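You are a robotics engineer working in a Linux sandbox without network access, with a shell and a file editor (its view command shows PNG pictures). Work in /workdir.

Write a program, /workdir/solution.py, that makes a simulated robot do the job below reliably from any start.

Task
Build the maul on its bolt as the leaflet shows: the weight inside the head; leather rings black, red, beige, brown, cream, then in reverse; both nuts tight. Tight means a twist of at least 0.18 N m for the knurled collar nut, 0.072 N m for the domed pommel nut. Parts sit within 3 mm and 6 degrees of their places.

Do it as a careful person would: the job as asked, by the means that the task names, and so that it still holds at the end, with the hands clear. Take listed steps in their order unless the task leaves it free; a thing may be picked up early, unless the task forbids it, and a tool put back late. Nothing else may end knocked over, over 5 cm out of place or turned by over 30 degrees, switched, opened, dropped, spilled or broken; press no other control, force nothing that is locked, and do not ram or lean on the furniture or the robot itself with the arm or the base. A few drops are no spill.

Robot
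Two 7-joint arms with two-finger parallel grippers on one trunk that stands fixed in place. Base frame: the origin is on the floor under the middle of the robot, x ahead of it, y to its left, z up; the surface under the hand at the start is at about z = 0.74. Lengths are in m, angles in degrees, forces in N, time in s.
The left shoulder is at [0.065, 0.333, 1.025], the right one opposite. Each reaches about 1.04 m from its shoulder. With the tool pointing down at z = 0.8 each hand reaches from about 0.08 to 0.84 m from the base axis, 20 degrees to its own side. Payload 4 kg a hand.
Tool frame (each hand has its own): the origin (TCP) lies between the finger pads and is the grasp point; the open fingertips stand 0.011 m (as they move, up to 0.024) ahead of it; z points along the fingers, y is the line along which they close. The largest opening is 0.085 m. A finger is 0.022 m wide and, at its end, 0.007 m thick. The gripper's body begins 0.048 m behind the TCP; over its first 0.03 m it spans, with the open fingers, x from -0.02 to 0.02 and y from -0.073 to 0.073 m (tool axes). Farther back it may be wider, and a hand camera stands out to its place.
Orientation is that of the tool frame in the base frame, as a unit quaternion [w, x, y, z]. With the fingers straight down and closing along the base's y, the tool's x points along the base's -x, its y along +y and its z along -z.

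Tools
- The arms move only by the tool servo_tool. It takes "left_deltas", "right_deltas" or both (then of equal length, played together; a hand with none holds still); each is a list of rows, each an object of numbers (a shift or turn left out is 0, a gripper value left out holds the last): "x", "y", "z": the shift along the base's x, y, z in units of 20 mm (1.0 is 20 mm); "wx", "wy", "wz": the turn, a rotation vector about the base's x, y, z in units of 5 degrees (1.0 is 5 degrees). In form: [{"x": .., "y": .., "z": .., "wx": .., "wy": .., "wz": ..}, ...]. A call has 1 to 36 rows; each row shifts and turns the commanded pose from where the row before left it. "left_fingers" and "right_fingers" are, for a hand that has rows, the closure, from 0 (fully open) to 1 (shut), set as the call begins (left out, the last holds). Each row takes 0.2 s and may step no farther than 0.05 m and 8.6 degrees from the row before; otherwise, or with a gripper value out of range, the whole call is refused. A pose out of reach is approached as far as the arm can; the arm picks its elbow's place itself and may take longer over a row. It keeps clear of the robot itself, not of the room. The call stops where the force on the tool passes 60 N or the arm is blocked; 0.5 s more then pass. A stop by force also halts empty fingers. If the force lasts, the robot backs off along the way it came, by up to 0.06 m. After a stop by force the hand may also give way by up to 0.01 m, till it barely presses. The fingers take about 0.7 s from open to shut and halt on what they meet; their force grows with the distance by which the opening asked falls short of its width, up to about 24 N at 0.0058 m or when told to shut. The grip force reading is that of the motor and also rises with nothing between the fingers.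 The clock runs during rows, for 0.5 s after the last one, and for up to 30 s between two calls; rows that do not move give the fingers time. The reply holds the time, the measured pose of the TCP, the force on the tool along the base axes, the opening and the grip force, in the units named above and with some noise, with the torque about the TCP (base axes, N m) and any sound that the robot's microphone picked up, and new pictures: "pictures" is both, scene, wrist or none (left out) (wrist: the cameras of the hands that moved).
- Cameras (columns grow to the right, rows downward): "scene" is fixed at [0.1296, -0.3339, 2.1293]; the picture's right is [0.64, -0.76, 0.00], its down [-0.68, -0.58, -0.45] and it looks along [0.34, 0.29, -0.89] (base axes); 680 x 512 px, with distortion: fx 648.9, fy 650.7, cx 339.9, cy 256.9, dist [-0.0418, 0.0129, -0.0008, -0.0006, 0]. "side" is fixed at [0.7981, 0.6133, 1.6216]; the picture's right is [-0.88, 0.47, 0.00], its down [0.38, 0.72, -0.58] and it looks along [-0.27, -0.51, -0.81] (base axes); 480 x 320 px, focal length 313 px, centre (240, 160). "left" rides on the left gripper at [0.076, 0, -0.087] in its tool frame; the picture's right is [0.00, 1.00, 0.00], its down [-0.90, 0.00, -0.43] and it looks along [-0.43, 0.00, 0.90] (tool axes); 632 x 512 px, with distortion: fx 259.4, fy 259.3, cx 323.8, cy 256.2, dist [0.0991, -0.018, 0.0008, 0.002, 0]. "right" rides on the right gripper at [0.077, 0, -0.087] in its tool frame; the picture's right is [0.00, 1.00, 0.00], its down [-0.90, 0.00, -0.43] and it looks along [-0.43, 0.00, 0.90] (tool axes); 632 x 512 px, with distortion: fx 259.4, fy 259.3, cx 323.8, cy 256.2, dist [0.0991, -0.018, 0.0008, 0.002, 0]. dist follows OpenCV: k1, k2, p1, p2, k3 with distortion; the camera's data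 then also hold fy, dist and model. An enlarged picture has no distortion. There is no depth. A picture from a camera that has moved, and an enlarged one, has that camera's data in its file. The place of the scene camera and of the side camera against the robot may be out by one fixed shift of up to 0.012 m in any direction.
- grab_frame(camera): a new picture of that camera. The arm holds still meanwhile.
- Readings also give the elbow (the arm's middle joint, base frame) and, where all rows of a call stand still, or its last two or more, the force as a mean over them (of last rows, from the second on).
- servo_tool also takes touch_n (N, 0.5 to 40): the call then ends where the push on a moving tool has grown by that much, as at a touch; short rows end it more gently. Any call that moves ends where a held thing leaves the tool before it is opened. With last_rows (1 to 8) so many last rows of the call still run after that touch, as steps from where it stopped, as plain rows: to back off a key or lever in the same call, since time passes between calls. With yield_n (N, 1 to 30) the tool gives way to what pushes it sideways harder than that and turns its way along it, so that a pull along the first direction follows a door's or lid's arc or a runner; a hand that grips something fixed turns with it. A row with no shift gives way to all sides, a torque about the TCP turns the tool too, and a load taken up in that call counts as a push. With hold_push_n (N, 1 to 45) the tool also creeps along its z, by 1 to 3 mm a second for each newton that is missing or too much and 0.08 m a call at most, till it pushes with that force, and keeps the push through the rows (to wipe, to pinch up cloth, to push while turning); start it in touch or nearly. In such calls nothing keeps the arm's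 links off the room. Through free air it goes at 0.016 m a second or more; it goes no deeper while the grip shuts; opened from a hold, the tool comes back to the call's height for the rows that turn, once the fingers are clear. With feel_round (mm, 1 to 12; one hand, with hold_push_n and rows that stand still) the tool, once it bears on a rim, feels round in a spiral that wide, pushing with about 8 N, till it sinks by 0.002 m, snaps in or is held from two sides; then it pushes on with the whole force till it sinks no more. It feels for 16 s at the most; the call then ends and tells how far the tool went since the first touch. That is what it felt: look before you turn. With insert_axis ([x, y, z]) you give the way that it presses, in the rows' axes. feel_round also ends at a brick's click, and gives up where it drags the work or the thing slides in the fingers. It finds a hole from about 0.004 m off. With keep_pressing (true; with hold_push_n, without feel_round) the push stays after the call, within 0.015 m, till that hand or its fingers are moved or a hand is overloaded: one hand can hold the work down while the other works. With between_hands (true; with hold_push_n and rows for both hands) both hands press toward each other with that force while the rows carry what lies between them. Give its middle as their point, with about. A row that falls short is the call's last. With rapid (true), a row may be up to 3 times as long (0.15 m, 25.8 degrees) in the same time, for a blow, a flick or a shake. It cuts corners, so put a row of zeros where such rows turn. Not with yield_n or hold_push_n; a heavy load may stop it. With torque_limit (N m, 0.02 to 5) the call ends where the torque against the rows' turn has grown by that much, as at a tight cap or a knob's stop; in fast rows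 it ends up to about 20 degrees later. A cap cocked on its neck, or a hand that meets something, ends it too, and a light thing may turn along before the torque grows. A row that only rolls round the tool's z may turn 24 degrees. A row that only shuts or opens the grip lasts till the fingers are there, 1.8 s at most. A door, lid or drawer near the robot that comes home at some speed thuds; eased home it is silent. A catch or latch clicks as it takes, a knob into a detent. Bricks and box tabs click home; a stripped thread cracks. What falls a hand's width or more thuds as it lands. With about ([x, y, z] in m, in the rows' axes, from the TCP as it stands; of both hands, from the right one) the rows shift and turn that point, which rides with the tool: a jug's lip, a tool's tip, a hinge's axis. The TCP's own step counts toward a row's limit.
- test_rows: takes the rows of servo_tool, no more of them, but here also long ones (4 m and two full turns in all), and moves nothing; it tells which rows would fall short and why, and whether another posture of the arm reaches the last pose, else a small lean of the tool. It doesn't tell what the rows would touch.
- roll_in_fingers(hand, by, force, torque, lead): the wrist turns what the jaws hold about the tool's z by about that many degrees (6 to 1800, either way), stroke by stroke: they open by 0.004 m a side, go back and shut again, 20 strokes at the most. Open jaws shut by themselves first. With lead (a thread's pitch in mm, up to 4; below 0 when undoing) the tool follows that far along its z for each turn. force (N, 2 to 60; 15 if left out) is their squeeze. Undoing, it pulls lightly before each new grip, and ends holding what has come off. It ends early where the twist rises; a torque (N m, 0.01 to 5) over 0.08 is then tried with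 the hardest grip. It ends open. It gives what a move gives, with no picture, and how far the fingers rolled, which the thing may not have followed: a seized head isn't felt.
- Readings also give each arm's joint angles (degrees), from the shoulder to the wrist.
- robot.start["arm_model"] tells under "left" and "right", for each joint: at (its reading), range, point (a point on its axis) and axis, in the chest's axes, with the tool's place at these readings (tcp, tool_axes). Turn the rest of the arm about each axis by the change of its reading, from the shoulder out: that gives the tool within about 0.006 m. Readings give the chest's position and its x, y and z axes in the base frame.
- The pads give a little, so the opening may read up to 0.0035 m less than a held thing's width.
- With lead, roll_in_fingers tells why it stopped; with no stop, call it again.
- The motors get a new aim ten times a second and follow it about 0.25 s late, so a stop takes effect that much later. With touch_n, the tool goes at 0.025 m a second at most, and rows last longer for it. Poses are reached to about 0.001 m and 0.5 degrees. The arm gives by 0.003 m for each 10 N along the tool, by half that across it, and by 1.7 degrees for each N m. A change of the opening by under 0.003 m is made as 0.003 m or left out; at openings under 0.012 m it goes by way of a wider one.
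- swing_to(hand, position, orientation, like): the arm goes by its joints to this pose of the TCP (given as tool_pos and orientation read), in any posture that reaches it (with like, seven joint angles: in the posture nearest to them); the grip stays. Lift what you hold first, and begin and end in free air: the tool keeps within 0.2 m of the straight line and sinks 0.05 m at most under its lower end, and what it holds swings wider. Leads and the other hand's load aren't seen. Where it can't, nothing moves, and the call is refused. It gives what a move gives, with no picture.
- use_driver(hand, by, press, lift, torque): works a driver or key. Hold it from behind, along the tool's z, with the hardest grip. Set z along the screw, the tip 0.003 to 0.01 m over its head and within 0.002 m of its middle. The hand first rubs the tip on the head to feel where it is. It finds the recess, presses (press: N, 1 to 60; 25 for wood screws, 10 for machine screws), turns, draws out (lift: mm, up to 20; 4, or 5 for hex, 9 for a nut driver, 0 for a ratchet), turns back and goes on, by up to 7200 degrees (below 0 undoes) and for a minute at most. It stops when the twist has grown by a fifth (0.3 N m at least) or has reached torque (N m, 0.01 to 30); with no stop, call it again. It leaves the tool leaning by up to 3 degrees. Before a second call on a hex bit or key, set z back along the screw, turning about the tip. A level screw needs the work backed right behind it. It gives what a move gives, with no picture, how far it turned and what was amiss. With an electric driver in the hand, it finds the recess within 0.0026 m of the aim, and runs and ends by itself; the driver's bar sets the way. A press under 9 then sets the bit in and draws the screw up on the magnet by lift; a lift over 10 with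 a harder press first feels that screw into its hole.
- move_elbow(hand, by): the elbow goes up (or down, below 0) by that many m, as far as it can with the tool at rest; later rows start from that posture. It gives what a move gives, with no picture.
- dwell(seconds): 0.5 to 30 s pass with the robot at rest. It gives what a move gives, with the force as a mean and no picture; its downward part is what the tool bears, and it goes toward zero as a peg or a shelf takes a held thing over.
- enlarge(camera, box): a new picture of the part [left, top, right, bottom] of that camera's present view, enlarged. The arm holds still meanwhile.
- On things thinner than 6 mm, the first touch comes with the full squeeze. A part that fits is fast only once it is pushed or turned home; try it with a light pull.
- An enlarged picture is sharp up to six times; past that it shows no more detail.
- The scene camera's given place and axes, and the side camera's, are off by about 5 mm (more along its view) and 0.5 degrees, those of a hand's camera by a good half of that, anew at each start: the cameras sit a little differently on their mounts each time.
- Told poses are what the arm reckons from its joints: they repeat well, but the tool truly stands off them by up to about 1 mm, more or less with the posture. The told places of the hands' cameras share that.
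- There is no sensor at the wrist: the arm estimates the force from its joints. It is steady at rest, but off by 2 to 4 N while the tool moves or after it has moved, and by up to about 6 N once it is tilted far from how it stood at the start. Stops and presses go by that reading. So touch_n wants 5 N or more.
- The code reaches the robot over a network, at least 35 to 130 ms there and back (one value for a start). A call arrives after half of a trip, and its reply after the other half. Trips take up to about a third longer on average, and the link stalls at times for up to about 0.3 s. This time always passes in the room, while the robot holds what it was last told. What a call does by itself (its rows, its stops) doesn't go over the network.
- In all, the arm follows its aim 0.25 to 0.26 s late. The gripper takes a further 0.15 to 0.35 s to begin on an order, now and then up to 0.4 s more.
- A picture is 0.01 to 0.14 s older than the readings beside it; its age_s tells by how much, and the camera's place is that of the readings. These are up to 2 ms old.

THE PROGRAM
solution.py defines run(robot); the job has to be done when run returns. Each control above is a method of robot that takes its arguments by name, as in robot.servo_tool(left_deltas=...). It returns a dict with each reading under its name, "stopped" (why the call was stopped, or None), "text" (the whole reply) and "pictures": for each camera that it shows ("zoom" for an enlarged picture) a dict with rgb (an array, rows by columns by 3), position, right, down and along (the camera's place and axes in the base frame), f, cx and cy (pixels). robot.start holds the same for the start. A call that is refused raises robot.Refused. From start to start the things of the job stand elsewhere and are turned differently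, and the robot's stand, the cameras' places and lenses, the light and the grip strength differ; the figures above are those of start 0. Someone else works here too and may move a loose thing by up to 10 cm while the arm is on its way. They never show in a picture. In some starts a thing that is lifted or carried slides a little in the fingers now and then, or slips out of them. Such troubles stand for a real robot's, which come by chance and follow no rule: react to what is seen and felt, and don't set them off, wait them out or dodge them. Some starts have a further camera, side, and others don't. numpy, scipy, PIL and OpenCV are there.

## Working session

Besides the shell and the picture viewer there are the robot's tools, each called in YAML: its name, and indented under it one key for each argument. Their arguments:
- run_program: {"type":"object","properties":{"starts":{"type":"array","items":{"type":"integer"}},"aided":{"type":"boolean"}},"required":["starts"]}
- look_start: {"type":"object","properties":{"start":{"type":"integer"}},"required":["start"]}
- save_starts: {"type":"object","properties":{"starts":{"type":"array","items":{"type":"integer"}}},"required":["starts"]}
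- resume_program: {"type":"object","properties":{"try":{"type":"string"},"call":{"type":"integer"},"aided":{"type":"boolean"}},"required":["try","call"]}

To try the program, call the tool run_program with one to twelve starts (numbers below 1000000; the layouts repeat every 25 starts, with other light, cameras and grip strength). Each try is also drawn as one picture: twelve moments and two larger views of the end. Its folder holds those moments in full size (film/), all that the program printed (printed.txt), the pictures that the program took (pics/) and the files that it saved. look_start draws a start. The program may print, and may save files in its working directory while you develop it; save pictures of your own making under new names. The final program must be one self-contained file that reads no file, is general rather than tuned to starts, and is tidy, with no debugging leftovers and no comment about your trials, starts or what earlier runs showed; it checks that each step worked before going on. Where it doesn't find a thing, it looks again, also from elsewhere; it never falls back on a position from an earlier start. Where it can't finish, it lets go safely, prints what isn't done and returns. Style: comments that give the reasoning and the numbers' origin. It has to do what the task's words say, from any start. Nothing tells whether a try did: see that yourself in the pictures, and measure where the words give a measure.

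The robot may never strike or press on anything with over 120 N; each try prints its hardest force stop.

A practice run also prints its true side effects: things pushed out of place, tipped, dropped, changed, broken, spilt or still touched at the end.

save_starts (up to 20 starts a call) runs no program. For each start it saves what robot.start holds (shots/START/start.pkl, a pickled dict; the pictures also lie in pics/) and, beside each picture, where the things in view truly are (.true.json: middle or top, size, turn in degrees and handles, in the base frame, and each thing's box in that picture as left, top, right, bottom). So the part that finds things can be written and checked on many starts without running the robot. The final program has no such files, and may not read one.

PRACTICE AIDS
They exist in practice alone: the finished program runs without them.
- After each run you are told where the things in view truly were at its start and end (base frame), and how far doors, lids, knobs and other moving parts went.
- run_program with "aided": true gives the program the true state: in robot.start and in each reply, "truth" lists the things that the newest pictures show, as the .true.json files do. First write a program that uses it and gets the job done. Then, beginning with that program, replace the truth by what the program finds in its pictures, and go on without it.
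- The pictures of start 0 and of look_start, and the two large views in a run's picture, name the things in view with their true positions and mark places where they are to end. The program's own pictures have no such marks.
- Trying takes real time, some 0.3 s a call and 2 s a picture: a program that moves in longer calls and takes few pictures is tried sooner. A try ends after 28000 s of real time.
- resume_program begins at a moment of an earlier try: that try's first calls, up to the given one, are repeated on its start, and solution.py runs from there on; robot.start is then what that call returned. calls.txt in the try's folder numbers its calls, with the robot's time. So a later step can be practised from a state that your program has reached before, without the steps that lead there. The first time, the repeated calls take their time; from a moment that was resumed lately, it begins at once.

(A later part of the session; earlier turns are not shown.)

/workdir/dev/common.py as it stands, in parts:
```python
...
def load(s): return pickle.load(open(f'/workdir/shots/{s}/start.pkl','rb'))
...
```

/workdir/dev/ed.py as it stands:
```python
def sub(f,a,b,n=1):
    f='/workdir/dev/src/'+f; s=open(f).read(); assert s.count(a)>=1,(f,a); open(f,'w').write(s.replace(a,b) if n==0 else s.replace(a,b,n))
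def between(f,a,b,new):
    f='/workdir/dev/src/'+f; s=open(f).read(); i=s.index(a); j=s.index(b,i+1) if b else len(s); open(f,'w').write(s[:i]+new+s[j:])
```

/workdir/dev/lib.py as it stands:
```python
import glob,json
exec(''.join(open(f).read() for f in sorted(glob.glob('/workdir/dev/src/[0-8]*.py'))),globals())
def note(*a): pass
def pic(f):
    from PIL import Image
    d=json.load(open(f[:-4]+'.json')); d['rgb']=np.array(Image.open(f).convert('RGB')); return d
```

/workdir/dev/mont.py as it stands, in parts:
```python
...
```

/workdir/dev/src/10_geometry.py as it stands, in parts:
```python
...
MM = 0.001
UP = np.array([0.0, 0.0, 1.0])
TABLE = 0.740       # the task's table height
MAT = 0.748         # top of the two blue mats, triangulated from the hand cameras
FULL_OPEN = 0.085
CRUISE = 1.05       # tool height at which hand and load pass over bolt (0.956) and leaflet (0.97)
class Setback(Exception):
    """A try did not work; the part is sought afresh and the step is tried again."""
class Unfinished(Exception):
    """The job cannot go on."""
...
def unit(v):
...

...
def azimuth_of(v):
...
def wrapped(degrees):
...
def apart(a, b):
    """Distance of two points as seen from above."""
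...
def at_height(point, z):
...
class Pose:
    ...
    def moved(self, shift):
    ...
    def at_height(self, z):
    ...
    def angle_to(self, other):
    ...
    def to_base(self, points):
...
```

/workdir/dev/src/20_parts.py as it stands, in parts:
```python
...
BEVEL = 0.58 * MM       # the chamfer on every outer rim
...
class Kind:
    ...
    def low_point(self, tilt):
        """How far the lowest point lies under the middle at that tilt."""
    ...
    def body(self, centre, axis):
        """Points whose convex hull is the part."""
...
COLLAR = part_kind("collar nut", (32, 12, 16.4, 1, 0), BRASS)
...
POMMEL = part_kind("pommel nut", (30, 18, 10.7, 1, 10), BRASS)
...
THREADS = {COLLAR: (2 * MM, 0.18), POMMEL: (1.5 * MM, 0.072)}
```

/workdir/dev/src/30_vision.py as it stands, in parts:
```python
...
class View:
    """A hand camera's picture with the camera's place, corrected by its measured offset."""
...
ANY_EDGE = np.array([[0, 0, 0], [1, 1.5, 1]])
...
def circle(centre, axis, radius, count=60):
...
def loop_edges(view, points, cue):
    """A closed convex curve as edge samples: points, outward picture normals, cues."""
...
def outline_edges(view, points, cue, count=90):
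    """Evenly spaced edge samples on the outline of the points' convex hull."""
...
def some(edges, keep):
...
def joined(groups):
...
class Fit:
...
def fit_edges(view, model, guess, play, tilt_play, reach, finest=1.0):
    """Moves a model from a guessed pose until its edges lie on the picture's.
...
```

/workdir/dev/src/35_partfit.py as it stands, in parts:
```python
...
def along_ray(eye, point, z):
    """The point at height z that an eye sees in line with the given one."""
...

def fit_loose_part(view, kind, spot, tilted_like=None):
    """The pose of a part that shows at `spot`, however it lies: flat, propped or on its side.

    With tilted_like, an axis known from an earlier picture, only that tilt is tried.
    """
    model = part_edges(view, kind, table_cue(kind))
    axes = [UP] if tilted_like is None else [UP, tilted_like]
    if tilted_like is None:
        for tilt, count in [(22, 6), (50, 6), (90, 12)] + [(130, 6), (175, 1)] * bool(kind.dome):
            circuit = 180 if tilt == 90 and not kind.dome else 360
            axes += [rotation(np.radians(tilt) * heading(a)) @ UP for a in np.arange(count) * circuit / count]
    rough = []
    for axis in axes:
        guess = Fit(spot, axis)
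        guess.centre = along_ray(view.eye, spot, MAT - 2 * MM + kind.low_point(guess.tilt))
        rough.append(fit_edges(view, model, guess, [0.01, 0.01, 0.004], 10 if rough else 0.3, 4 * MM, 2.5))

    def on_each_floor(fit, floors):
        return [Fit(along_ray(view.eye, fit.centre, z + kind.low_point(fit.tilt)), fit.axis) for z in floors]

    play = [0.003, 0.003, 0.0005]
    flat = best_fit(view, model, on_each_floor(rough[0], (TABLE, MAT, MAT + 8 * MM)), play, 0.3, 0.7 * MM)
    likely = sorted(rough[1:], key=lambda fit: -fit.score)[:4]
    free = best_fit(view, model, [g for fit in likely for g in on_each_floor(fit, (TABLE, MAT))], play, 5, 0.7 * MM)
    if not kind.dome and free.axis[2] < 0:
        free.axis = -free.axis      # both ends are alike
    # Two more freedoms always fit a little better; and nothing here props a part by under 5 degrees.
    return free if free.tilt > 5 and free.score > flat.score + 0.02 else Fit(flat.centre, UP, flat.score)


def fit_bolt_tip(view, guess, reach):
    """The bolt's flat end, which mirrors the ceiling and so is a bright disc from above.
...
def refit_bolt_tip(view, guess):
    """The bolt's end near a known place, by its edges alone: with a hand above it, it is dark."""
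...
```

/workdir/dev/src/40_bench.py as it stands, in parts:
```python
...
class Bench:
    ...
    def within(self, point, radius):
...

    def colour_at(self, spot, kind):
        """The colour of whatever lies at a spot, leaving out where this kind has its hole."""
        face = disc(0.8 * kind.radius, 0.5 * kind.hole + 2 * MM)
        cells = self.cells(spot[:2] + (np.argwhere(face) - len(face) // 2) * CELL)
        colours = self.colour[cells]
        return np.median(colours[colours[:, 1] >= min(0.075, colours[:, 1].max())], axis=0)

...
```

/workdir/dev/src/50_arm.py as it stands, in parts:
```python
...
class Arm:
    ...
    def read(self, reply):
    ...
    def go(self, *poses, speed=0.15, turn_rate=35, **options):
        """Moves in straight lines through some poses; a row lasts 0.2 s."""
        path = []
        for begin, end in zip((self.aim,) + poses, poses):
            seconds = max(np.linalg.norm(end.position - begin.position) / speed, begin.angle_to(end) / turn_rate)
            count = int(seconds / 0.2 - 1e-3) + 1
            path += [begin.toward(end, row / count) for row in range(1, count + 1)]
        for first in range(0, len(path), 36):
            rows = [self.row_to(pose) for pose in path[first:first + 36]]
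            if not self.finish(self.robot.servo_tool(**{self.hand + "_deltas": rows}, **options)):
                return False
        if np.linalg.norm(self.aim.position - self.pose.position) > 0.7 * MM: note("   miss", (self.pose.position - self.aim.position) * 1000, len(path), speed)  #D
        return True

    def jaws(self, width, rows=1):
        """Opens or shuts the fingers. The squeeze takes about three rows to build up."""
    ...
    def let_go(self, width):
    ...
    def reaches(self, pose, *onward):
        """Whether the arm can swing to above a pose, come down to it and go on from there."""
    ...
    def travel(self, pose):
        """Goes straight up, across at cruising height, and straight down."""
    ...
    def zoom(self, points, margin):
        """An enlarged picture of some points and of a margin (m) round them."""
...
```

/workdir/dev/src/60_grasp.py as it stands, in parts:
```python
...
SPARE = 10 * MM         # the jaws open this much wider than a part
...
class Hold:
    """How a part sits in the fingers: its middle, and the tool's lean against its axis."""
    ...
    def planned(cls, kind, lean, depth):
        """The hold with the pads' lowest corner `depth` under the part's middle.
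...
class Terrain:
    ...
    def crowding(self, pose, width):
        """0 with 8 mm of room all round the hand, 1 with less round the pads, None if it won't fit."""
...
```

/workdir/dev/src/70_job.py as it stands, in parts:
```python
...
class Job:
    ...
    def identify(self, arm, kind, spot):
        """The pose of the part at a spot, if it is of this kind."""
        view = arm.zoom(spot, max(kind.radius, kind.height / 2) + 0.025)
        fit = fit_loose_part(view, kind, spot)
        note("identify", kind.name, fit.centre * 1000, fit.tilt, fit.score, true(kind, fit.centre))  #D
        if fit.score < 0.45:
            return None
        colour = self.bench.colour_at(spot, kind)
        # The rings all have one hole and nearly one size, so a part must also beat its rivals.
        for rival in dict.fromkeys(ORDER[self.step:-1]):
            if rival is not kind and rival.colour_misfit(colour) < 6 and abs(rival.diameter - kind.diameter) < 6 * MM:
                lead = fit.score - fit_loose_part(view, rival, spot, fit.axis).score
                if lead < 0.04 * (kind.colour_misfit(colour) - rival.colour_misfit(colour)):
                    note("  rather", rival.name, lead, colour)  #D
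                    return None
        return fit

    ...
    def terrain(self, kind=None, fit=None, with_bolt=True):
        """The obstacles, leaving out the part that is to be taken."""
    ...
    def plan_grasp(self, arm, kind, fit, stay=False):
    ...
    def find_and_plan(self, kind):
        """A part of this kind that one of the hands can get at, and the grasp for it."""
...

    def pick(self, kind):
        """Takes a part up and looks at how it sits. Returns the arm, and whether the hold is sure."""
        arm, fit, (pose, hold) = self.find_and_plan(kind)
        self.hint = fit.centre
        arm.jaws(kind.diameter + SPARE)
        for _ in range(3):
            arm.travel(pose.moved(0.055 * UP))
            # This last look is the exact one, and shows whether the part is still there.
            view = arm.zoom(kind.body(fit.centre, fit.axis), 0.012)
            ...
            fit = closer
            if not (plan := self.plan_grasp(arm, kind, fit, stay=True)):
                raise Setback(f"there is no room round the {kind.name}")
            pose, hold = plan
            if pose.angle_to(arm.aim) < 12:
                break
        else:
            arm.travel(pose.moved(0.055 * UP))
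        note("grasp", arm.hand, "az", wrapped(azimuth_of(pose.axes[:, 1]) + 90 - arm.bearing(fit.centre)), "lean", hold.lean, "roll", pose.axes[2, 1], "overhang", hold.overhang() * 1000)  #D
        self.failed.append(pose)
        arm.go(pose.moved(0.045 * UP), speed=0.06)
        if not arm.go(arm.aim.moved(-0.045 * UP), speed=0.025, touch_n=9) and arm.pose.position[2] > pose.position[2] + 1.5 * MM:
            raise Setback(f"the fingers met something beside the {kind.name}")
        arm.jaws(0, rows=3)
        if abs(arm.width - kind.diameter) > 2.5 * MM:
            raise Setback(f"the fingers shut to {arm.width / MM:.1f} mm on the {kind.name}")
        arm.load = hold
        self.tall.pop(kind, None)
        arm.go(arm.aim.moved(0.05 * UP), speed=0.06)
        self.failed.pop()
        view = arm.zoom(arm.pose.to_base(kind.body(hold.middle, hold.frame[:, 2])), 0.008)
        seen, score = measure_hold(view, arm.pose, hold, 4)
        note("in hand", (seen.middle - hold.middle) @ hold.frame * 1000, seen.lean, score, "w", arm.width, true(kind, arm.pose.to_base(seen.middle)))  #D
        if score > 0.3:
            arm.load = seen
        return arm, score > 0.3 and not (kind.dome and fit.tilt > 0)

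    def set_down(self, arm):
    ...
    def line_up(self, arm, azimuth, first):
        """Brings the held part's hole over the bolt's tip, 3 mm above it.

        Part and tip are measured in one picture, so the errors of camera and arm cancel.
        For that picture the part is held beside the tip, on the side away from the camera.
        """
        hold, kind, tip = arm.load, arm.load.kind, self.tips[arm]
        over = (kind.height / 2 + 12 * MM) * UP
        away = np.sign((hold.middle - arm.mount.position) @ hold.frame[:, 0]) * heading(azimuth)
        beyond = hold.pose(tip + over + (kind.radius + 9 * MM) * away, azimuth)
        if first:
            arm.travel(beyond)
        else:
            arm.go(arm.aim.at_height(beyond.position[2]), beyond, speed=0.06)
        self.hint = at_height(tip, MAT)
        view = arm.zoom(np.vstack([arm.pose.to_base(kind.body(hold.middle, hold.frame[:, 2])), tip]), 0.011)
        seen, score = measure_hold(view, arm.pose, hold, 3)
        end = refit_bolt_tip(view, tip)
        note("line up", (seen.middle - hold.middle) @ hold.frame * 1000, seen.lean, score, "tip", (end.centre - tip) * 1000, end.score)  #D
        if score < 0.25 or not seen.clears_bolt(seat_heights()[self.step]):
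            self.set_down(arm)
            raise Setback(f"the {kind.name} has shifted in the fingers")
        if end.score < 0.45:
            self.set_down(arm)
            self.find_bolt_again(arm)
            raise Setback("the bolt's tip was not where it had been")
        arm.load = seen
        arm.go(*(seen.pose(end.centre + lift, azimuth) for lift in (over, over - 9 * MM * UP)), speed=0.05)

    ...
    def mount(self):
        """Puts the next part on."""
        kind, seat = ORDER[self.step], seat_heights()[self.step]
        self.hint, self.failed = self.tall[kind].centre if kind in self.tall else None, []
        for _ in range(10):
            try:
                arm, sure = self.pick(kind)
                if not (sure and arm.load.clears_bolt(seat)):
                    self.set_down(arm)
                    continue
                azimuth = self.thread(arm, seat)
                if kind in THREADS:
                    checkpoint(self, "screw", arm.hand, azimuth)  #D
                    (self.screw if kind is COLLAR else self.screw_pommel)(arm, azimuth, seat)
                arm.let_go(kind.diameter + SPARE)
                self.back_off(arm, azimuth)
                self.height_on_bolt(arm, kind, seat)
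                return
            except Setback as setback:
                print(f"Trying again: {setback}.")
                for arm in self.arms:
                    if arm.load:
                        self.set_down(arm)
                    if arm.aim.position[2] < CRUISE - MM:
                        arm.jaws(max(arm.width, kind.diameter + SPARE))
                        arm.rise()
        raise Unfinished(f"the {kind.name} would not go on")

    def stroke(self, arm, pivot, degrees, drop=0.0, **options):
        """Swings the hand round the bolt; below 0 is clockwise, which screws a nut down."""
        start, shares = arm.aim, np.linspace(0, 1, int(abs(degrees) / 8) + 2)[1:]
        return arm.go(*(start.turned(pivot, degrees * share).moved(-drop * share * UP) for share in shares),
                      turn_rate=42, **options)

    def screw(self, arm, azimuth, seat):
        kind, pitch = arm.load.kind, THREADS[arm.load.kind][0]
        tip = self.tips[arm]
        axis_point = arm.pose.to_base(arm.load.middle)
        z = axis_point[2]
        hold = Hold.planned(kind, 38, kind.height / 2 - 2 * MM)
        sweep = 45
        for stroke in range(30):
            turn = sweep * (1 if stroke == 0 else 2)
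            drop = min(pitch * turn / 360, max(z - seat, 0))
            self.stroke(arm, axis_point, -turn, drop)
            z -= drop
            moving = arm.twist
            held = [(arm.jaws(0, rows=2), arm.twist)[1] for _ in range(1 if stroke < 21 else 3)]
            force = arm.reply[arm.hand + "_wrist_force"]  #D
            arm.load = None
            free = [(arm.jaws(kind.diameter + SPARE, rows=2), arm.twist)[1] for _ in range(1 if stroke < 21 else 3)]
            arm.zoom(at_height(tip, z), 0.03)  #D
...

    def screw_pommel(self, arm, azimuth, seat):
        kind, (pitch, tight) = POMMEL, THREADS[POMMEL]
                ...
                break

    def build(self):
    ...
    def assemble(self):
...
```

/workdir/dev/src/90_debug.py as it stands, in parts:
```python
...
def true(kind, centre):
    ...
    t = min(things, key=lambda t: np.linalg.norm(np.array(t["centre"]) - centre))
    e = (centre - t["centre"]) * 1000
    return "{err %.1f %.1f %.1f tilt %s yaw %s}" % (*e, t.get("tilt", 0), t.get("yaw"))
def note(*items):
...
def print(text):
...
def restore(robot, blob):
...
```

```bash
cd /workdir/dev && python3 - <<'E'
from ed import *
# floors
sub('35_partfit.py','def fit_loose_part(view, kind, spot, tilted_like=None):','def fit_loose_part(view, kind, spot, floors, tilted_like=None):')
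sub('35_partfit.py','''    With tilted_like, an axis''','''    floors are the heights on which it may rest. With tilted_like, an axis''')
sub('35_partfit.py','along_ray(view.eye, spot, MAT - 2 * MM + kind.low_point(guess.tilt))','along_ray(view.eye, spot, np.mean(floors) + kind.low_point(guess.tilt))')
sub('35_partfit.py','def on_each_floor(fit, floors):','def on_each_floor(fit):')
sub('35_partfit.py','on_each_floor(rough[0], (TABLE, MAT, MAT + 8 * MM))','on_each_floor(rough[0])')
sub('35_partfit.py','on_each_floor(fit, (TABLE, MAT))','on_each_floor(fit)')
sub('35_partfit.py','''def fit_loose_part''','''def crossing(eye, point, other_eye, other_point):
    """The point of the first line of sight that is nearest to the second."""
    ray, other = point - eye, other_point - other_eye
    normal = np.cross(other, np.cross(ray, other))
    return eye + ray * ((other_eye - eye) @ normal) / (ray @ normal)


def fit_loose_part''')
sub('40_bench.py','''    def colour_at(self''','''    def floors(self, spot, kind):
        """The heights on which a part at this spot may rest. The thin parts come on blocks."""
        heights = list(np.unique(self.floor[self.within(spot, max(kind.radius, kind.height / 2) + 8 * MM)]))
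        return heights + [MAT + BLOCK] * (kind.height < BLOCK and MAT in heights)

    def colour_at(self''')
sub('10_geometry.py','FULL_OPEN =','BLOCK = 0.008       # height of the blocks on the mats that keep the thin parts in reach\nFULL_OPEN =')
sub('70_job.py','fit = fit_loose_part(view, kind, spot)\n','floors, colour = self.bench.floors(spot, kind), self.bench.colour_at(spot, kind)\n        fit = fit_loose_part(view, kind, spot, floors)\n')
sub('70_job.py','        colour = self.bench.colour_at(spot, kind)\n        # The rings','        # The rings')
sub('70_job.py','fit.tilt, fit.score, true(kind, fit.centre))  #D\n        if fit.score < 0.45','fit.tilt, fit.score, true(kind, fit.centre), "colour", colour * 100)  #D\n        if fit.score < 0.45')
sub('70_job.py','fit_loose_part(view, rival, spot, fit.axis)','fit_loose_part(view, rival, spot, floors, fit.axis)')
between('70_job.py','    def pick(self','        note("grasp"','''    def look_closely(self, arm, kind, fit, hover):
        """The part's exact pose, from where the hand hovers over it and from 50 mm aside.
        The two lines of sight cross at its height, and so tell on what it rests."""
        floors, sights = self.bench.floors(fit.centre, kind), []
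        aside = 0.05 * unit(at_height(hover.axes[:, 1], 0))
        aside *= np.sign(aside @ (hover.position - self.bench.bolt))    # away from the bolt
        for pose in (hover.moved(aside + 0.03 * UP), hover):
            (arm.go if sights else arm.travel)(pose)
            view = arm.zoom(kind.body(fit.centre, fit.axis), 0.012)
            seen = fit_loose_part(view, kind, fit.centre, floors, fit.axis)
            note("closer", seen.centre * 1000, seen.tilt, seen.score, true(kind, seen.centre))  #D
            if seen.score < 0.38 or apart(seen.centre, fit.centre) > 8 * MM:
                raise Setback(f"the {kind.name} is no longer where it was")
            sights += [view.eye, seen.centre]
        foot = crossing(*sights)[2] - kind.low_point(seen.tilt)
        floor = min([TABLE, MAT] + floors, key=lambda z: abs(z - foot))
        note("  foot", foot * 1000, floor * 1000)  #D
        return fit_loose_part(view, kind, seen.centre, [floor if abs(floor - foot) < 4 * MM else foot], seen.axis)

    def pick(self, kind):
        """Takes a part up and looks at how it sits. Returns the arm, and whether the hold is sure."""
        arm, fit, (pose, hold) = self.find_and_plan(kind)
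        self.hint = fit.centre
        arm.jaws(kind.diameter + SPARE)
        fit = self.look_closely(arm, kind, fit, pose.moved(0.055 * UP))
        note("final", fit.centre * 1000, fit.tilt, fit.score, true(kind, fit.centre))  #D
        if not (plan := self.plan_grasp(arm, kind, fit, stay=True)):
            raise Setback(f"there is no room round the {kind.name}")
        pose, hold = plan
        if pose.angle_to(arm.aim) > 12:
            arm.travel(pose.moved(0.055 * UP))
''')
between('70_job.py','    def screw(self','    def screw_pommel','''    def screw_collar(self, arm, azimuth, seat):
        """Runs the collar down. The bolt stands too far out of it for the wrist's roll, so the
        whole hand swings round the bolt, a quarter turn at a time."""
        pitch, tight = THREADS[COLLAR]
        centre = arm.pose.to_base(arm.load.middle)
        hold = Hold.planned(COLLAR, 38, COLLAR.height / 2 - 2 * MM)
        degrees, rate = 45, 42
        for count in range(40):
            before = arm.pose
            free = self.stroke(arm, centre, -degrees, min(pitch * degrees / 360, centre[2] - seat), rate, torque_limit=1.5 * tight)
            turned = before.angle_to(arm.pose)
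            centre = at_height(centre, max(centre[2] - pitch * turned / 360, seat))
            arm.let_go(COLLAR.diameter + SPARE)
            if count % 6 == 0 or not free: arm.zoom(centre, 0.03); note("stroke", count, "z", centre[2] * 1000, turned, free, rate, true(COLLAR, centre))  #D
            if not free and rate < 20:
                return
            # A stop in a quick stroke may be the arm's own friction, so a slow one tries it again.
            degrees, rate = (90, 42) if free else (24, 10)
            # The twist reads true only once the joints move the stroke's way: hence a short run-up.
            start = hold.pose(centre, azimuth - 45 + degrees)
            arm.go(hold.pose(centre, azimuth_of(arm.aim.axes[:, 2])))
            self.stroke(arm, centre, wrapped(azimuth_of(start.axes[:, 2]) - azimuth_of(arm.aim.axes[:, 2])) + 6)
            arm.go(start)
            arm.jaws(0, rows=2)
        raise Unfinished("the collar nut does not come tight")

''')
between('70_job.py','    def stroke(self','    def screw_collar','''    def stroke(self, arm, pivot, degrees, drop=0.0, rate=42, **options):
        """Swings the hand round the bolt; below 0 is clockwise, which screws a nut down."""
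        start, shares = arm.aim, np.linspace(0, 1, int(abs(degrees) / (0.19 * rate)) + 2)[1:]
        return arm.go(*(start.turned(pivot, degrees * share).moved(-drop * share * UP) for share in shares),
                      turn_rate=rate, **options)

''')
sub('70_job.py','self.screw if kind','self.screw_collar if kind')
sub('70_job.py','''        end = refit_bolt_tip(view, tip)
''','''        end = refit_bolt_tip(view, tip)
        if end.score < 0.45:
            end = refit_bolt_tip(view, fit_bolt_tip(view, tip, 0.012).centre)
''')
sub('70_job.py','''        arm.load = seen
        arm.go(*(seen''','''        arm.load = seen
        self.tips[arm] = end.centre
        arm.go(*(seen''')
sub('90_debug.py','''    e = (centre''','''    if kind is POMMEL: note(t)
    e = (centre''')
sub('50_arm.py','> 0.7 * MM: note("   miss"','> 1.6 * MM: note("   miss"')
E
cat > x2.py <<'E'

def run(robot):
    job, extra = restore(robot, open(CK, "rb").read())
    try:
        job.assemble()
    except Unfinished as e: print(str(e))
E
cat > res.sh <<'E'
#!/bin/bash
# res.sh RUN STEP [tail] : build for resuming at a step; prints the call number
cd /workdir/dev
n=$(printf %02d $2)
(echo; echo "CK='/workdir/runs/$1/ck_${n}_step.bin'"; cat ${3:-x2.py}) > /tmp/tail.py
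./build.sh /tmp/tail.py
t=$(grep "^checkpoint $2 step" ../runs/$1/log.txt | awk '{print $NF}')
awk -v t=$t '$2<=t+0.05{c=$0} END{print "call", c}' ../runs/$1/calls.txt
E
chmod +x res.sh; ./res.sh 023_start7 15
```

```text
1519 ../solution.py
call 703 1147.2 s servo_tool
```

resume_program:
  try: "023_start7"
  call: 703
  aided: true

```text
start 7: the program ran to its end; ended at 1284 s after 102 calls; force stops 0; side effects: none; picture: runs/026_start7/film.png
truly, at the start (base frame, m): brass head plate middle [0.625, 0.325, 0.759], turned -90.0 degrees; nylon head middle [0.747, 0.345, 0.774], turned 14.0 degrees; brass head plate middle [0.715, 0.245, 0.759], turned -90.0 degrees; steel weight middle [0.733, 0.13, 0.774], turned -136.0 degrees; black leather ring middle [0.433, -0.365, 0.745], turned 124.0 degrees; red leather ring middle [0.339, 0.236, 0.745], turned -162.0 degrees; beige leather ring middle [0.682, -0.22, 0.753], turned 115.0 degrees; brown leather ring middle [0.583, 0.131, 0.753], turned 85.0 degrees; cream leather ring middle [0.574, -0.338, 0.753], turned -131.0 degrees; cream leather ring middle [0.465, 0.118, 0.745], turned -177.0 degrees; brown leather ring middle [0.528, -0.402, 0.753], turned 138.0 degrees; beige leather ring middle [0.652, -0.153, 0.751], turned 16.0 degrees; red leather ring middle [0.481, -0.188, 0.75], turned 143.0 degrees; black leather ring middle [0.518, 0.143, 0.753], turned -37.0 degrees; butt washer middle [0.625, -0.365, 0.758], turned -90.0 degrees; knurled collar nut middle [0.608, 0.216, 0.754], turned -126.0 degrees
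truly, at the end (base frame, m): brass head plate middle [0.625, -0.021, 0.825], turned -137.0 degrees; nylon head middle [0.624, -0.021, 0.796], turned -36.0 degrees; brass head plate middle [0.624, -0.02, 0.767], turned -130.0 degrees; steel weight middle [0.624, -0.021, 0.796], turned -167.0 degrees; red leather ring middle [0.625, -0.02, 0.855], turned -98.0 degrees; beige leather ring middle [0.625, -0.02, 0.865], turned 147.0 degrees; brown leather ring middle [0.625, -0.02, 0.875], turned 75.0 degrees; cream leather ring middle [0.625, -0.02, 0.885], turned -101.0 degrees; cream leather ring middle [0.625, -0.02, 0.895], turned 179.0 degrees; brown leather ring middle [0.625, -0.02, 0.905], turned 169.0 degrees; beige leather ring middle [0.625, -0.02, 0.915], turned -16.0 degrees; red leather ring middle [0.625, -0.02, 0.925], turned 23.0 degrees; black leather ring middle [0.624, -0.02, 0.935], turned -46.0 degrees; butt washer middle [0.625, -0.365, 0.758], turned -90.0 degrees; knurled collar nut middle [0.625, -0.02, 0.834], turned -167.0 degrees; domed pommel nut middle [0.682, -0.356, 0.757], turned -38.0 degrees
the butt washer would not go on
```

```bash
cd /workdir && head -14 runs/026_start7/log.txt | cut -c1-200; ls runs/026_start7/pics | grep png | head -8 | tr '\n' ' '; P=runs/026_start7/pics; python3 dev/mont.py view/m.png 3 0.7 $(ls $P/*zoom.png | head -3)
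```

```text
===== 15 butt washer 1147.2 1114.7
checkpoint 15 step t 1147.2
identify butt washer [624.9 -363.7 750.5] 0 0.574 {err -0.1 1.3 -7.5 tilt 0 yaw -90.0} colour [50.1 17.7 19.8]
closer [625.4 -369.8 758.5] 0 0.109 {err 0.4 -4.8 0.5 tilt 0 yaw -90.0}
Trying again: the butt washer is no longer where it was.
identify butt washer [624.8 -363.6 750.5] 0 0.571 {err -0.2 1.4 -7.5 tilt 0 yaw -90.0} colour [48.7 17.6 19.9]
closer [623.8 -367.5 750.5] 0 0.119 {err -1.2 -2.5 -7.5 tilt 0 yaw -90.0}
Trying again: the butt washer is no longer where it was.
identify butt washer [624.9 -363.5 750.5] 0 0.565 {err -0.1 1.5 -7.5 tilt 0 yaw -90.0} colour [49.2 18.1 19.8]
closer [624.0 -366.6 750.5] 0 0.116 {err -1.0 -1.6 -7.5 tilt 0 yaw -90.0}
Trying again: the butt washer is no longer where it was.
identify butt washer [624.6 -363.6 750.5] 0 0.572 {err -0.4 1.4 -7.5 tilt 0 yaw -90.0} colour [49.7 18.0 19.7]
closer [623.9 -369.4 758.5] 0 0.108 {err -1.1 -4.4 0.5 tilt 0 yaw -90.0}
Trying again: the butt washer is no longer where it was.
769_right.png 770_zoom.png 774_zoom.png 779_right.png 780_zoom.png 784_zoom.png 789_right.png 790_zoom.png 
```

View /workdir/view/m.png

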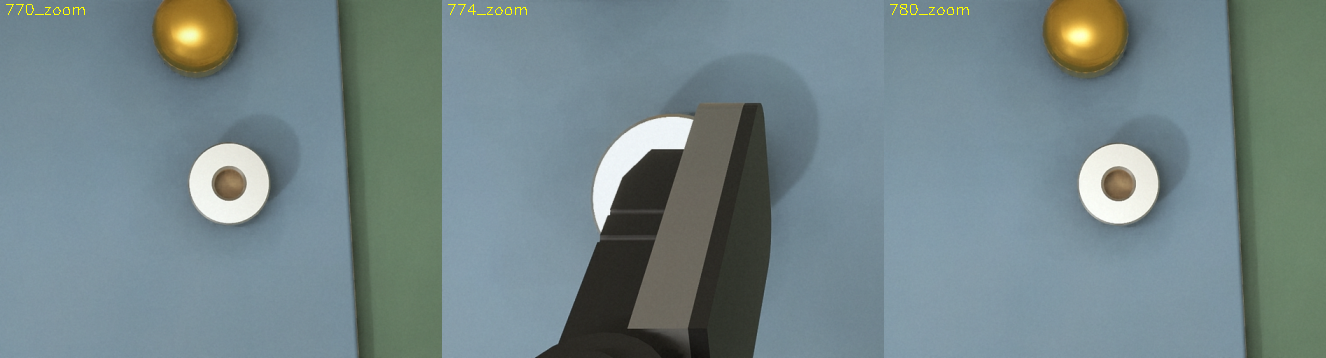

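```bash
cd /workdir/dev && python3 - <<'E'
from ed import *
between('70_job.py','    def look_closely','    def pick','''    def look_closely(self, arm, kind, fit, hover):
        """The part's exact pose, from where the hand hovers over it and, if there is room, from
        60 mm farther back. The two lines of sight cross at its height, and so tell what it lies on."""
        floors, sights = self.bench.floors(fit.centre, kind), []
        behind = hover.moved(0.02 * UP - 0.06 * unit(np.cross(UP, hover.axes[:, 1])))
        has_room = self.terrain(kind, fit).crowding(behind, kind.diameter) is not None and arm.reaches(behind, hover)
        for pose in [behind] * has_room + [hover]:
            (arm.go if sights else arm.travel)(pose)
            view = arm.zoom(kind.body(fit.centre, fit.axis), 0.012)
            seen = fit_loose_part(view, kind, fit.centre, floors, fit.axis)
            note("closer", seen.centre * 1000, seen.tilt, seen.score, true(kind, seen.centre))  #D
            if seen.score < 0.38 or apart(seen.centre, fit.centre) > 8 * MM:
                raise Setback(f"the {kind.name} is no longer where it was")
            sights += [view.eye, seen.centre]
        if not has_room:
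            return seen
        foot = crossing(*sights)[2] - kind.low_point(seen.tilt)
        floor = min([TABLE, MAT] + floors, key=lambda z: abs(z - foot))
        note("  foot", foot * 1000, floor * 1000)  #D
        return fit_loose_part(view, kind, seen.centre, [floor if abs(floor - foot) < 4 * MM else foot], seen.axis)

''')
E
./res.sh 023_start7 15
```

```text
1521 ../solution.py
call 703 1147.2 s servo_tool
```

resume_program:
  try: "023_start7"
  call: 703
  aided: true

```text
start 7: the program ran to its end; ended at 1413 s after 65 calls; force stops 0; side effects: none; picture: runs/027_start7/film.png
truly, at the start (base frame, m): brass head plate middle [0.625, 0.325, 0.759], turned -90.0 degrees; nylon head middle [0.747, 0.345, 0.774], turned 14.0 degrees; brass head plate middle [0.715, 0.245, 0.759], turned -90.0 degrees; steel weight middle [0.733, 0.13, 0.774], turned -136.0 degrees; black leather ring middle [0.433, -0.365, 0.745], turned 124.0 degrees; red leather ring middle [0.339, 0.236, 0.745], turned -162.0 degrees; beige leather ring middle [0.682, -0.22, 0.753], turned 115.0 degrees; brown leather ring middle [0.583, 0.131, 0.753], turned 85.0 degrees; cream leather ring middle [0.574, -0.338, 0.753], turned -131.0 degrees; cream leather ring middle [0.465, 0.118, 0.745], turned -177.0 degrees; brown leather ring middle [0.528, -0.402, 0.753], turned 138.0 degrees; beige leather ring middle [0.652, -0.153, 0.751], turned 16.0 degrees; red leather ring middle [0.481, -0.188, 0.75], turned 143.0 degrees; black leather ring middle [0.518, 0.143, 0.753], turned -37.0 degrees; butt washer middle [0.625, -0.365, 0.758], turned -90.0 degrees; knurled collar nut middle [0.608, 0.216, 0.754], turned -126.0 degrees
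truly, at the end (base frame, m): brass head plate middle [0.625, -0.021, 0.825], turned -134.0 degrees; nylon head middle [0.624, -0.021, 0.796], turned -33.0 degrees; black leather ring middle [0.625, -0.02, 0.845], turned 99.0 degrees; red leather ring middle [0.625, -0.02, 0.855], turned -96.0 degrees; beige leather ring middle [0.625, -0.02, 0.865], turned 150.0 degrees; brown leather ring middle [0.625, -0.02, 0.875], turned 78.0 degrees; cream leather ring middle [0.625, -0.02, 0.885], turned -99.0 degrees; cream leather ring middle [0.625, -0.02, 0.895], turned -179.0 degrees; brown leather ring middle [0.625, -0.02, 0.905], turned 171.0 degrees; beige leather ring middle [0.625, -0.02, 0.915], turned -14.0 degrees; red leather ring middle [0.625, -0.02, 0.925], turned 24.0 degrees; black leather ring middle [0.625, -0.021, 0.935], turned -44.0 degrees; butt washer middle [0.625, -0.021, 0.942], turned -56.0 degrees; knurled collar nut middle [0.625, -0.02, 0.834], turned -163.0 degrees; domed pommel nut middle [0.625, -0.02, 0.954], turned 142.0 degrees; maul bolt middle [0.625, -0.02, 0.854], turned -88.0 degrees
```

```bash
cd /workdir && head -70 runs/027_start7/log.txt | cut -c1-240
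```

```text
===== 15 butt washer 1147.2 1114.7
checkpoint 15 step t 1147.2
identify butt washer [624.7 -363.8 750.5] 0 0.603 {err -0.3 1.2 -7.5 tilt 0 yaw -90.0} colour [47.4 17.5 20.4]
closer [623.3 -364.2 758.4] 0 0.779 {err -1.7 0.8 0.4 tilt 0 yaw -90.0}
closer [623.4 -364.4 758.5] 0 0.897 {err -1.6 0.6 0.5 tilt 0 yaw -90.0}
  foot 755.3 756.0
final [623.4 -364.4 758.5] 0 0.897 {err -1.6 0.6 0.5 tilt 0 yaw -90.0}
grasp right az 0 lean 35 roll 0 overhang 4.5
in hand [1.0 -0.1 -0.0] 35.3 0.812 w 0.0299 {err -1.4 0.3 0.3 tilt 0 yaw -89.0}
line up [0.0 0.0 -0.0] 35.3 0.821 tip [-0.2 0.0 -0.0] 0.968
  lowered 953.0 short 0.0606 F [1.2 -1.9 -1.3] {err 21.4 10.8 -16.9 tilt 0 yaw -57.0}
  lowered 948.0 short 0.356 F [1.1 -0.7 -1.4] {err 21.9 11.2 -21.6 tilt 0 yaw -57.0}
on bolt [0.6 0.6 0.3] 0.615 {err -1.3 0.1 0.8 tilt 0 yaw -57.0}
===== 16 pommel nut 1150.8 1184.6
checkpoint 16 step t 1184.6
{'name': 'domed pommel nut', 'centre': [0.682, -0.356, 0.757], 'size': [0.031, 0.031, 0.018], 'yaw': -38.0, 'tilt': 0, 'foot_top_z': [0.748, 0.766]}
identify pommel nut [681.6 -353.2 761.7] 22.3 0.757 {err -0.4 2.8 4.7 tilt 0 yaw -38.0} colour [-9.7 44.5 -67.9]
{'name': 'domed pommel nut', 'centre': [0.682, -0.356, 0.757], 'size': [0.031, 0.031, 0.018], 'yaw': -38.0, 'tilt': 0, 'foot_top_z': [0.748, 0.766]}
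closer [680.8 -354.6 761.9] 23.9 0.533 {err -1.2 1.4 4.9 tilt 0 yaw -38.0}
{'name': 'domed pommel nut', 'centre': [0.682, -0.356, 0.757], 'size': [0.031, 0.031, 0.018], 'yaw': -38.0, 'tilt': 0, 'foot_top_z': [0.748, 0.766]}
closer [679.6 -356.8 757.1] 0 0.503 {err -2.4 -0.8 0.1 tilt 0 yaw -38.0}
  foot 754.9 748.0
{'name': 'domed pommel nut', 'centre': [0.682, -0.356, 0.757], 'size': [0.031, 0.031, 0.018], 'yaw': -38.0, 'tilt': 0, 'foot_top_z': [0.748, 0.766]}
final [682.0 -354.6 764.2] 0 0.612 {err -0.0 1.4 7.2 tilt 0 yaw -38.0}
grasp right az 0 lean 0 roll 0 overhang -1.5
{'name': 'domed pommel nut', 'centre': [0.682, -0.354, 0.807], 'size': [0.031, 0.031, 0.018], 'yaw': -37.0, 'tilt': 0, 'foot_top_z': [0.798, 0.816]}
in hand [2.4 -0.0 -3.7] -0.00476 0.571 w 0.0302 {err 1.1 -0.3 3.4 tilt 0 yaw -37.0}
line up [-0.1 -0.0 -0.2] -0.00631 0.57 tip [0.9 -0.4 -0.0] 0.724
   miss [-0.4 0.7 2.9] 4 0.008
{'name': 'domed pommel nut', 'centre': [0.636, -0.043, 0.973], 'size': [0.031, 0.031, 0.018], 'yaw': 84.0, 'tilt': 0, 'foot_top_z': [0.964, 0.982]}
  lowered 962.5 short 3.14 F [-0.4 -0.2 5.5] {err -12.4 22.8 -7.4 tilt 0 yaw 84.0}
checkpoint 16 screw t 1229.1
   miss [0.0 -0.8 2.8] 31 0.15
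first turn t: 1236.0
left_tool_pos: [0.4001, 0.3188, 1.05]
left_orientation: [0.0, 0.995, 0.002, 0.104]
left_wrist_force: [-0.1, -0.9, -0.4]
left_moment: [0.23, 0.29, -0.09]
left_gripper_width: 0.0382
left_grasp_force: 0.1
left_joint angles: [1.9, -3.3, -0.2, 110.3, 0.5, 61.0, -2.5]
left_elbow: [0.0361, 0.3361, 1.4451]
right_tool_pos: [0.6252, -0.0183, 0.9845]
right_orientation: [0.001, -0.494, 0.869, 0.0]
right_wrist_force: [-1.8, -1.3, 4.8]
right_moment: [0.15, -0.22, 0.02]
right_gripper_width: 0.0302
right_grasp_force: 22.0
right_joint angles: [39.8, 53.6, 38.6, 37.8, -30.2, 94.5, -138.0]
right_elbow: [0.326, -0.1169, 1.2711]
right joints allow a turn about the tool's z of: [40.0, -330.0]
chest position: [-0.0002, 0.0002, 1.0247]
chest axes: [[1.0, 0.0, 0.0001], [0.0, 1.0, 0.0], [-0.0001, 0.0, 1.0]]
roll t: 1307.2
left_tool_pos: [0.4002, 0.3188, 1.05]
left_orientation: [0.0, 0.995, 0.002, 0.104]
left_wrist_force: [0.0, -0.4, 0.2]
left_mean force: [-0.06, -0.49, 0.27]
left_moment: [0.2, 0.26, -0.2]
left_gripper_width: 0.0382
left_grasp_force: 0.1
left_joint angles: [1.9, -3.3, -0.2, 110.3, 0.5, 61.0, -2.5]
left_elbow: [0.0361, 0.3361, 1.4451]
right_tool_pos: [0.625, -0.0204, 0.9772]
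right_orientation: [0.005, -0.337, 0.941, 0.002]
right_wrist_force: [-0.5, -1.6, 0.1]
right_mean force: [-0.37, -1.57, 0.08]
right_moment: [0.3, -0.08, 0.07]
right_gripper_width: 0.0472
right_grasp_force: 0.0
```

```bash
cd /workdir && sed -n '71,200p' runs/027_start7/log.txt | grep -v -E '^(left|chest|right_(ori|elb|gra|mean|wrist))' | cut -c1-420; P=runs/027_start7/pics; python3 dev/mont.py view/m.png 4 0.52 $(ls $P/*zoom.png | tail -9)
```

```text
right_joint angles: [37.5, 51.9, 28.9, 40.4, -22.6, 90.8, -159.8]
fingers rolled: 890.0
strokes: 6 {'stopped': None, 't': 1307.2, 'chest position': [-0.0001, 0.0002, 1.0247], 'chest axes': [[1.0, 0.0, 0.0], [0.0, 1.0, 0.0], [0.0, 0.0, 1.0]], 'fingers rolled': 890.0, 'strokes': 6}
roll t: 1369.2
right_tool_pos: [0.6248, -0.0203, 0.974]
right_moment: [0.3, -0.25, 0.08]
right_gripper_width: 0.0472
right_joint angles: [37.3, 51.6, 26.6, 41.2, -20.1, 89.6, -160.6]
fingers rolled: 720.0
strokes: 5 {'stopped': None, 't': 1369.2, 'chest position': [-0.0001, 0.0002, 1.0247], 'chest axes': [[1.0, 0.0, 0.0], [0.0, 1.0, 0.0], [0.0, 0.0, 1.0]], 'fingers rolled': 720.0, 'strokes': 5}
right STOP the twist at the wrist rose to the torque asked for [0.625 -0.020 0.973] [-0.5 -0.9 -1.1]
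roll t: 1409.9
right_tool_pos: [0.625, -0.0202, 0.9727]
right_moment: [0.24, 0.04, -0.08]
right_gripper_width: 0.0468
right_joint angles: [27.4, 51.1, -3.9, 40.3, 3.1, 88.0, -5.4]
fingers rolled: 245.0
strokes: 4
stopped: the twist at the wrist rose to the torque asked for {'stopped': 'the twist at the wrist rose to the torque asked for', 't': 1409.9, 'chest position': [-0.0001, 0.0002, 1.0247], 'chest axes': [[1.0, 0.0, 0.0], [0.0, 1.0, 0.0], [0.0, 0.0, 1.0]], 'fingers rolled': 245.0, 'strokes': 4}
{'name': 'domed pommel nut', 'centre': [0.625, -0.02, 0.954], 'size': [0.031, 0.031, 0.018], 'yaw': 142.0, 'tilt': 0, 'foot_top_z': [0.944, 0.963]}
on bolt [-0.1 0.6 3.3] 0.501 {err -1.0 -0.3 3.3 tilt 0 yaw 142.0}
```

View /workdir/view/m.png

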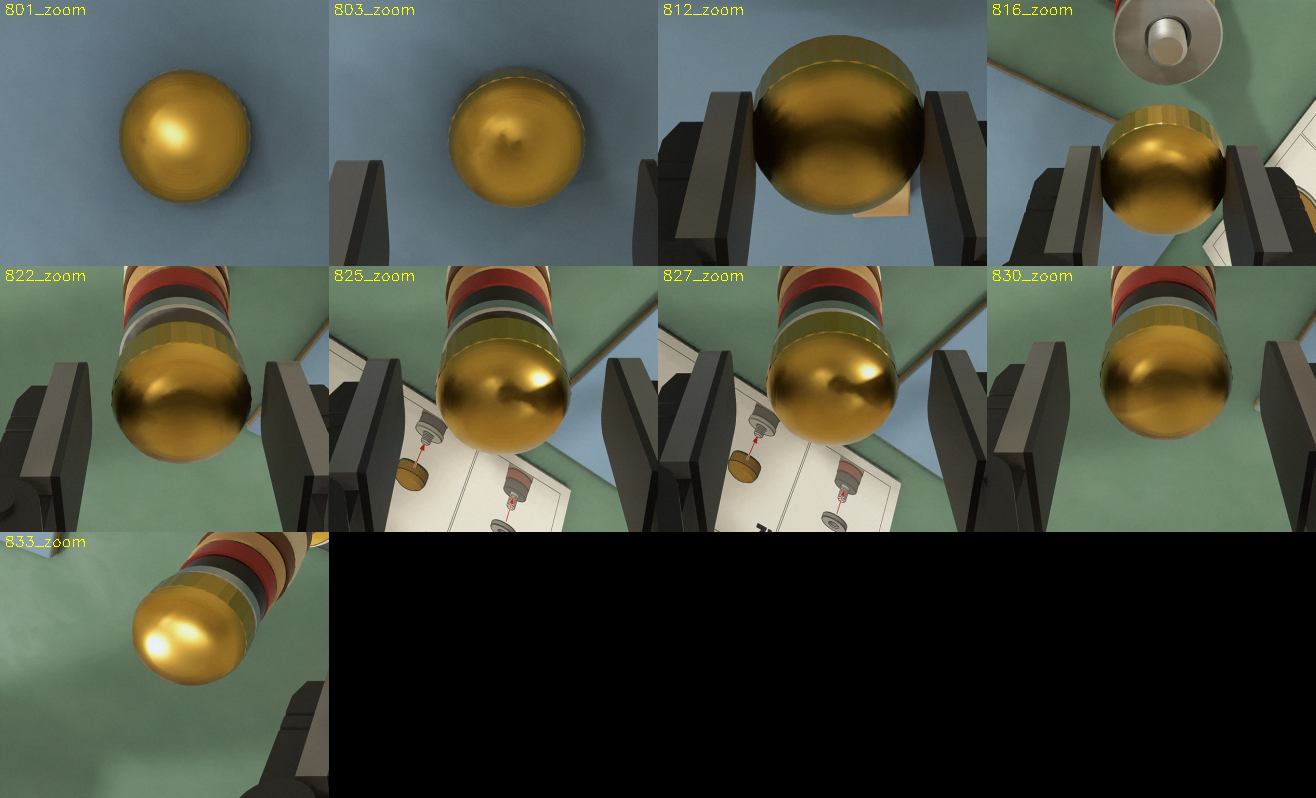

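```bash
cd /workdir && cat > dev/t18.py <<'E'
from lib import *
import dataclasses
off=np.array([-2.85,-1.6,1.2])*MM
P='../runs/027_start7/pics/'
cases=[(801,[.681,-.355,.757]),(803,[.681,-.355,.757]),(812,[.681,-.354,.807]),(830,[.624,-.020,.954]),(833,[.624,-.020,.954])]
views=[(View(pic(P+f'{n}_zoom.png'),off),np.array(c)) for n,c in cases]
def model(view,r,dome,shape,rim):
    h=9*MM
    rims=[(r-BEVEL,-h),(r,BEVEL-h),(r,h-dome)]
    rr=r-rim
    if shape=='e': rims+=[(rr*np.cos(a),h-dome*(1-np.sin(a))) for a in np.linspace(0,1.5,10)]
    else:
        R=(rr*rr+dome*dome)/2/dome; rims+=[(q,h-R+np.sqrt(R*R-q*q)) for q in np.linspace(rr,.001,10)]
    def m(c,ax):
        pts=np.vstack([circle(c+z*ax,ax,q) for q,z in rims])
        ring=circle(c+(h-dome)*ax,ax,r-rim/2,60)
        e=loop_edges(view,ring,ANY_EDGE); vis=np.sum(unit(ring-ring.mean(0))*unit(view.eye-ring),1)>0.05
        return joined([outline_edges(view,pts,ANY_EDGE),some(e,vis)])
    return m
for shape in 'es':
  for dome in (6,7,8,9,10):
    for d,rim in ((30.3,0),(30.7,0.5),(31,0.6)):
        out=[];z=[]
        for v,c in views:
            f=fit_edges(v,model(v,d/2*MM,dome*MM,shape,rim*MM),Fit(c,UP),[.003,.003,.0007],.5,2*MM); out.append(f.score); z.append((f.centre-c)[2]*1000)
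        if np.mean(out)>0.6: print(shape,dome,d,np.round(out,2),round(np.mean(out),3),np.round(z,1))
E
cd dev; OMP_NUM_THREADS=1 python3 t18.py
```

```text
(no output)
```

View /workdir/runs/027_start7/pics/833_zoom.png

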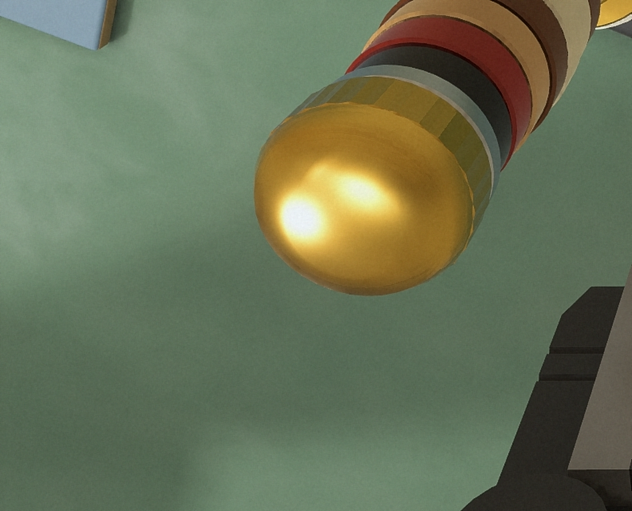

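```bash
cd /workdir/dev && python3 - <<'E'
s=open('t18.py').read()
s=s.replace("if np.mean(out)>0.6: print(shape,dome,d,np.round(out,2),round(np.mean(out),3),np.round(z,1))","res.append((-np.mean(out),f'{shape} {dome} {d} {np.round(out,2)} {np.mean(out):.3f} {np.round(z,1)}'))").replace("for shape in 'es':","res=[]\nfor shape in 'es':").replace("(6,7,8,9,10)","(6,7,8,9,10,11)").replace("((30.3,0),(30.7,0.5),(31,0.6))","((30.3,0),(30.7,0.3),(31,0.3),(31,.8))")
s+="for r in sorted(res)[:8]: print(r[1])\n"
open('t18.py','w').write(s)
E
OMP_NUM_THREADS=1 python3 t18.py
```

```text
e 9 31 [0.59 0.6  0.58 0.54 0.56] 0.574 [0.6 1.1 0.  0.2 0.4]
e 7 31 [0.67 0.64 0.47 0.54 0.54] 0.572 [ 0.2 -0.3 -0.1  0.1  0.4]
e 8 31 [0.63 0.69 0.5  0.51 0.51] 0.568 [ 0.6  0.4 -0.2 -0.2  0.2]
s 9 31 [0.59 0.53 0.57 0.55 0.55] 0.557 [0.6 0.6 0.2 0.8 0.5]
s 7 31 [0.67 0.64 0.49 0.5  0.48] 0.556 [ 0.2 -0.3 -0.1 -0.3  0.1]
e 6 30.7 [0.64 0.59 0.48 0.53 0.52] 0.551 [ 0.6  0.1  0.3 -0.3  0.1]
s 8 31 [0.63 0.68 0.51 0.46 0.45] 0.547 [ 0.6  0.5 -0.1 -0.   0.2]
s 7 31 [0.67 0.52 0.51 0.5  0.52] 0.545 [ 0.2  0.3 -0.2 -0.3  0.1]
```

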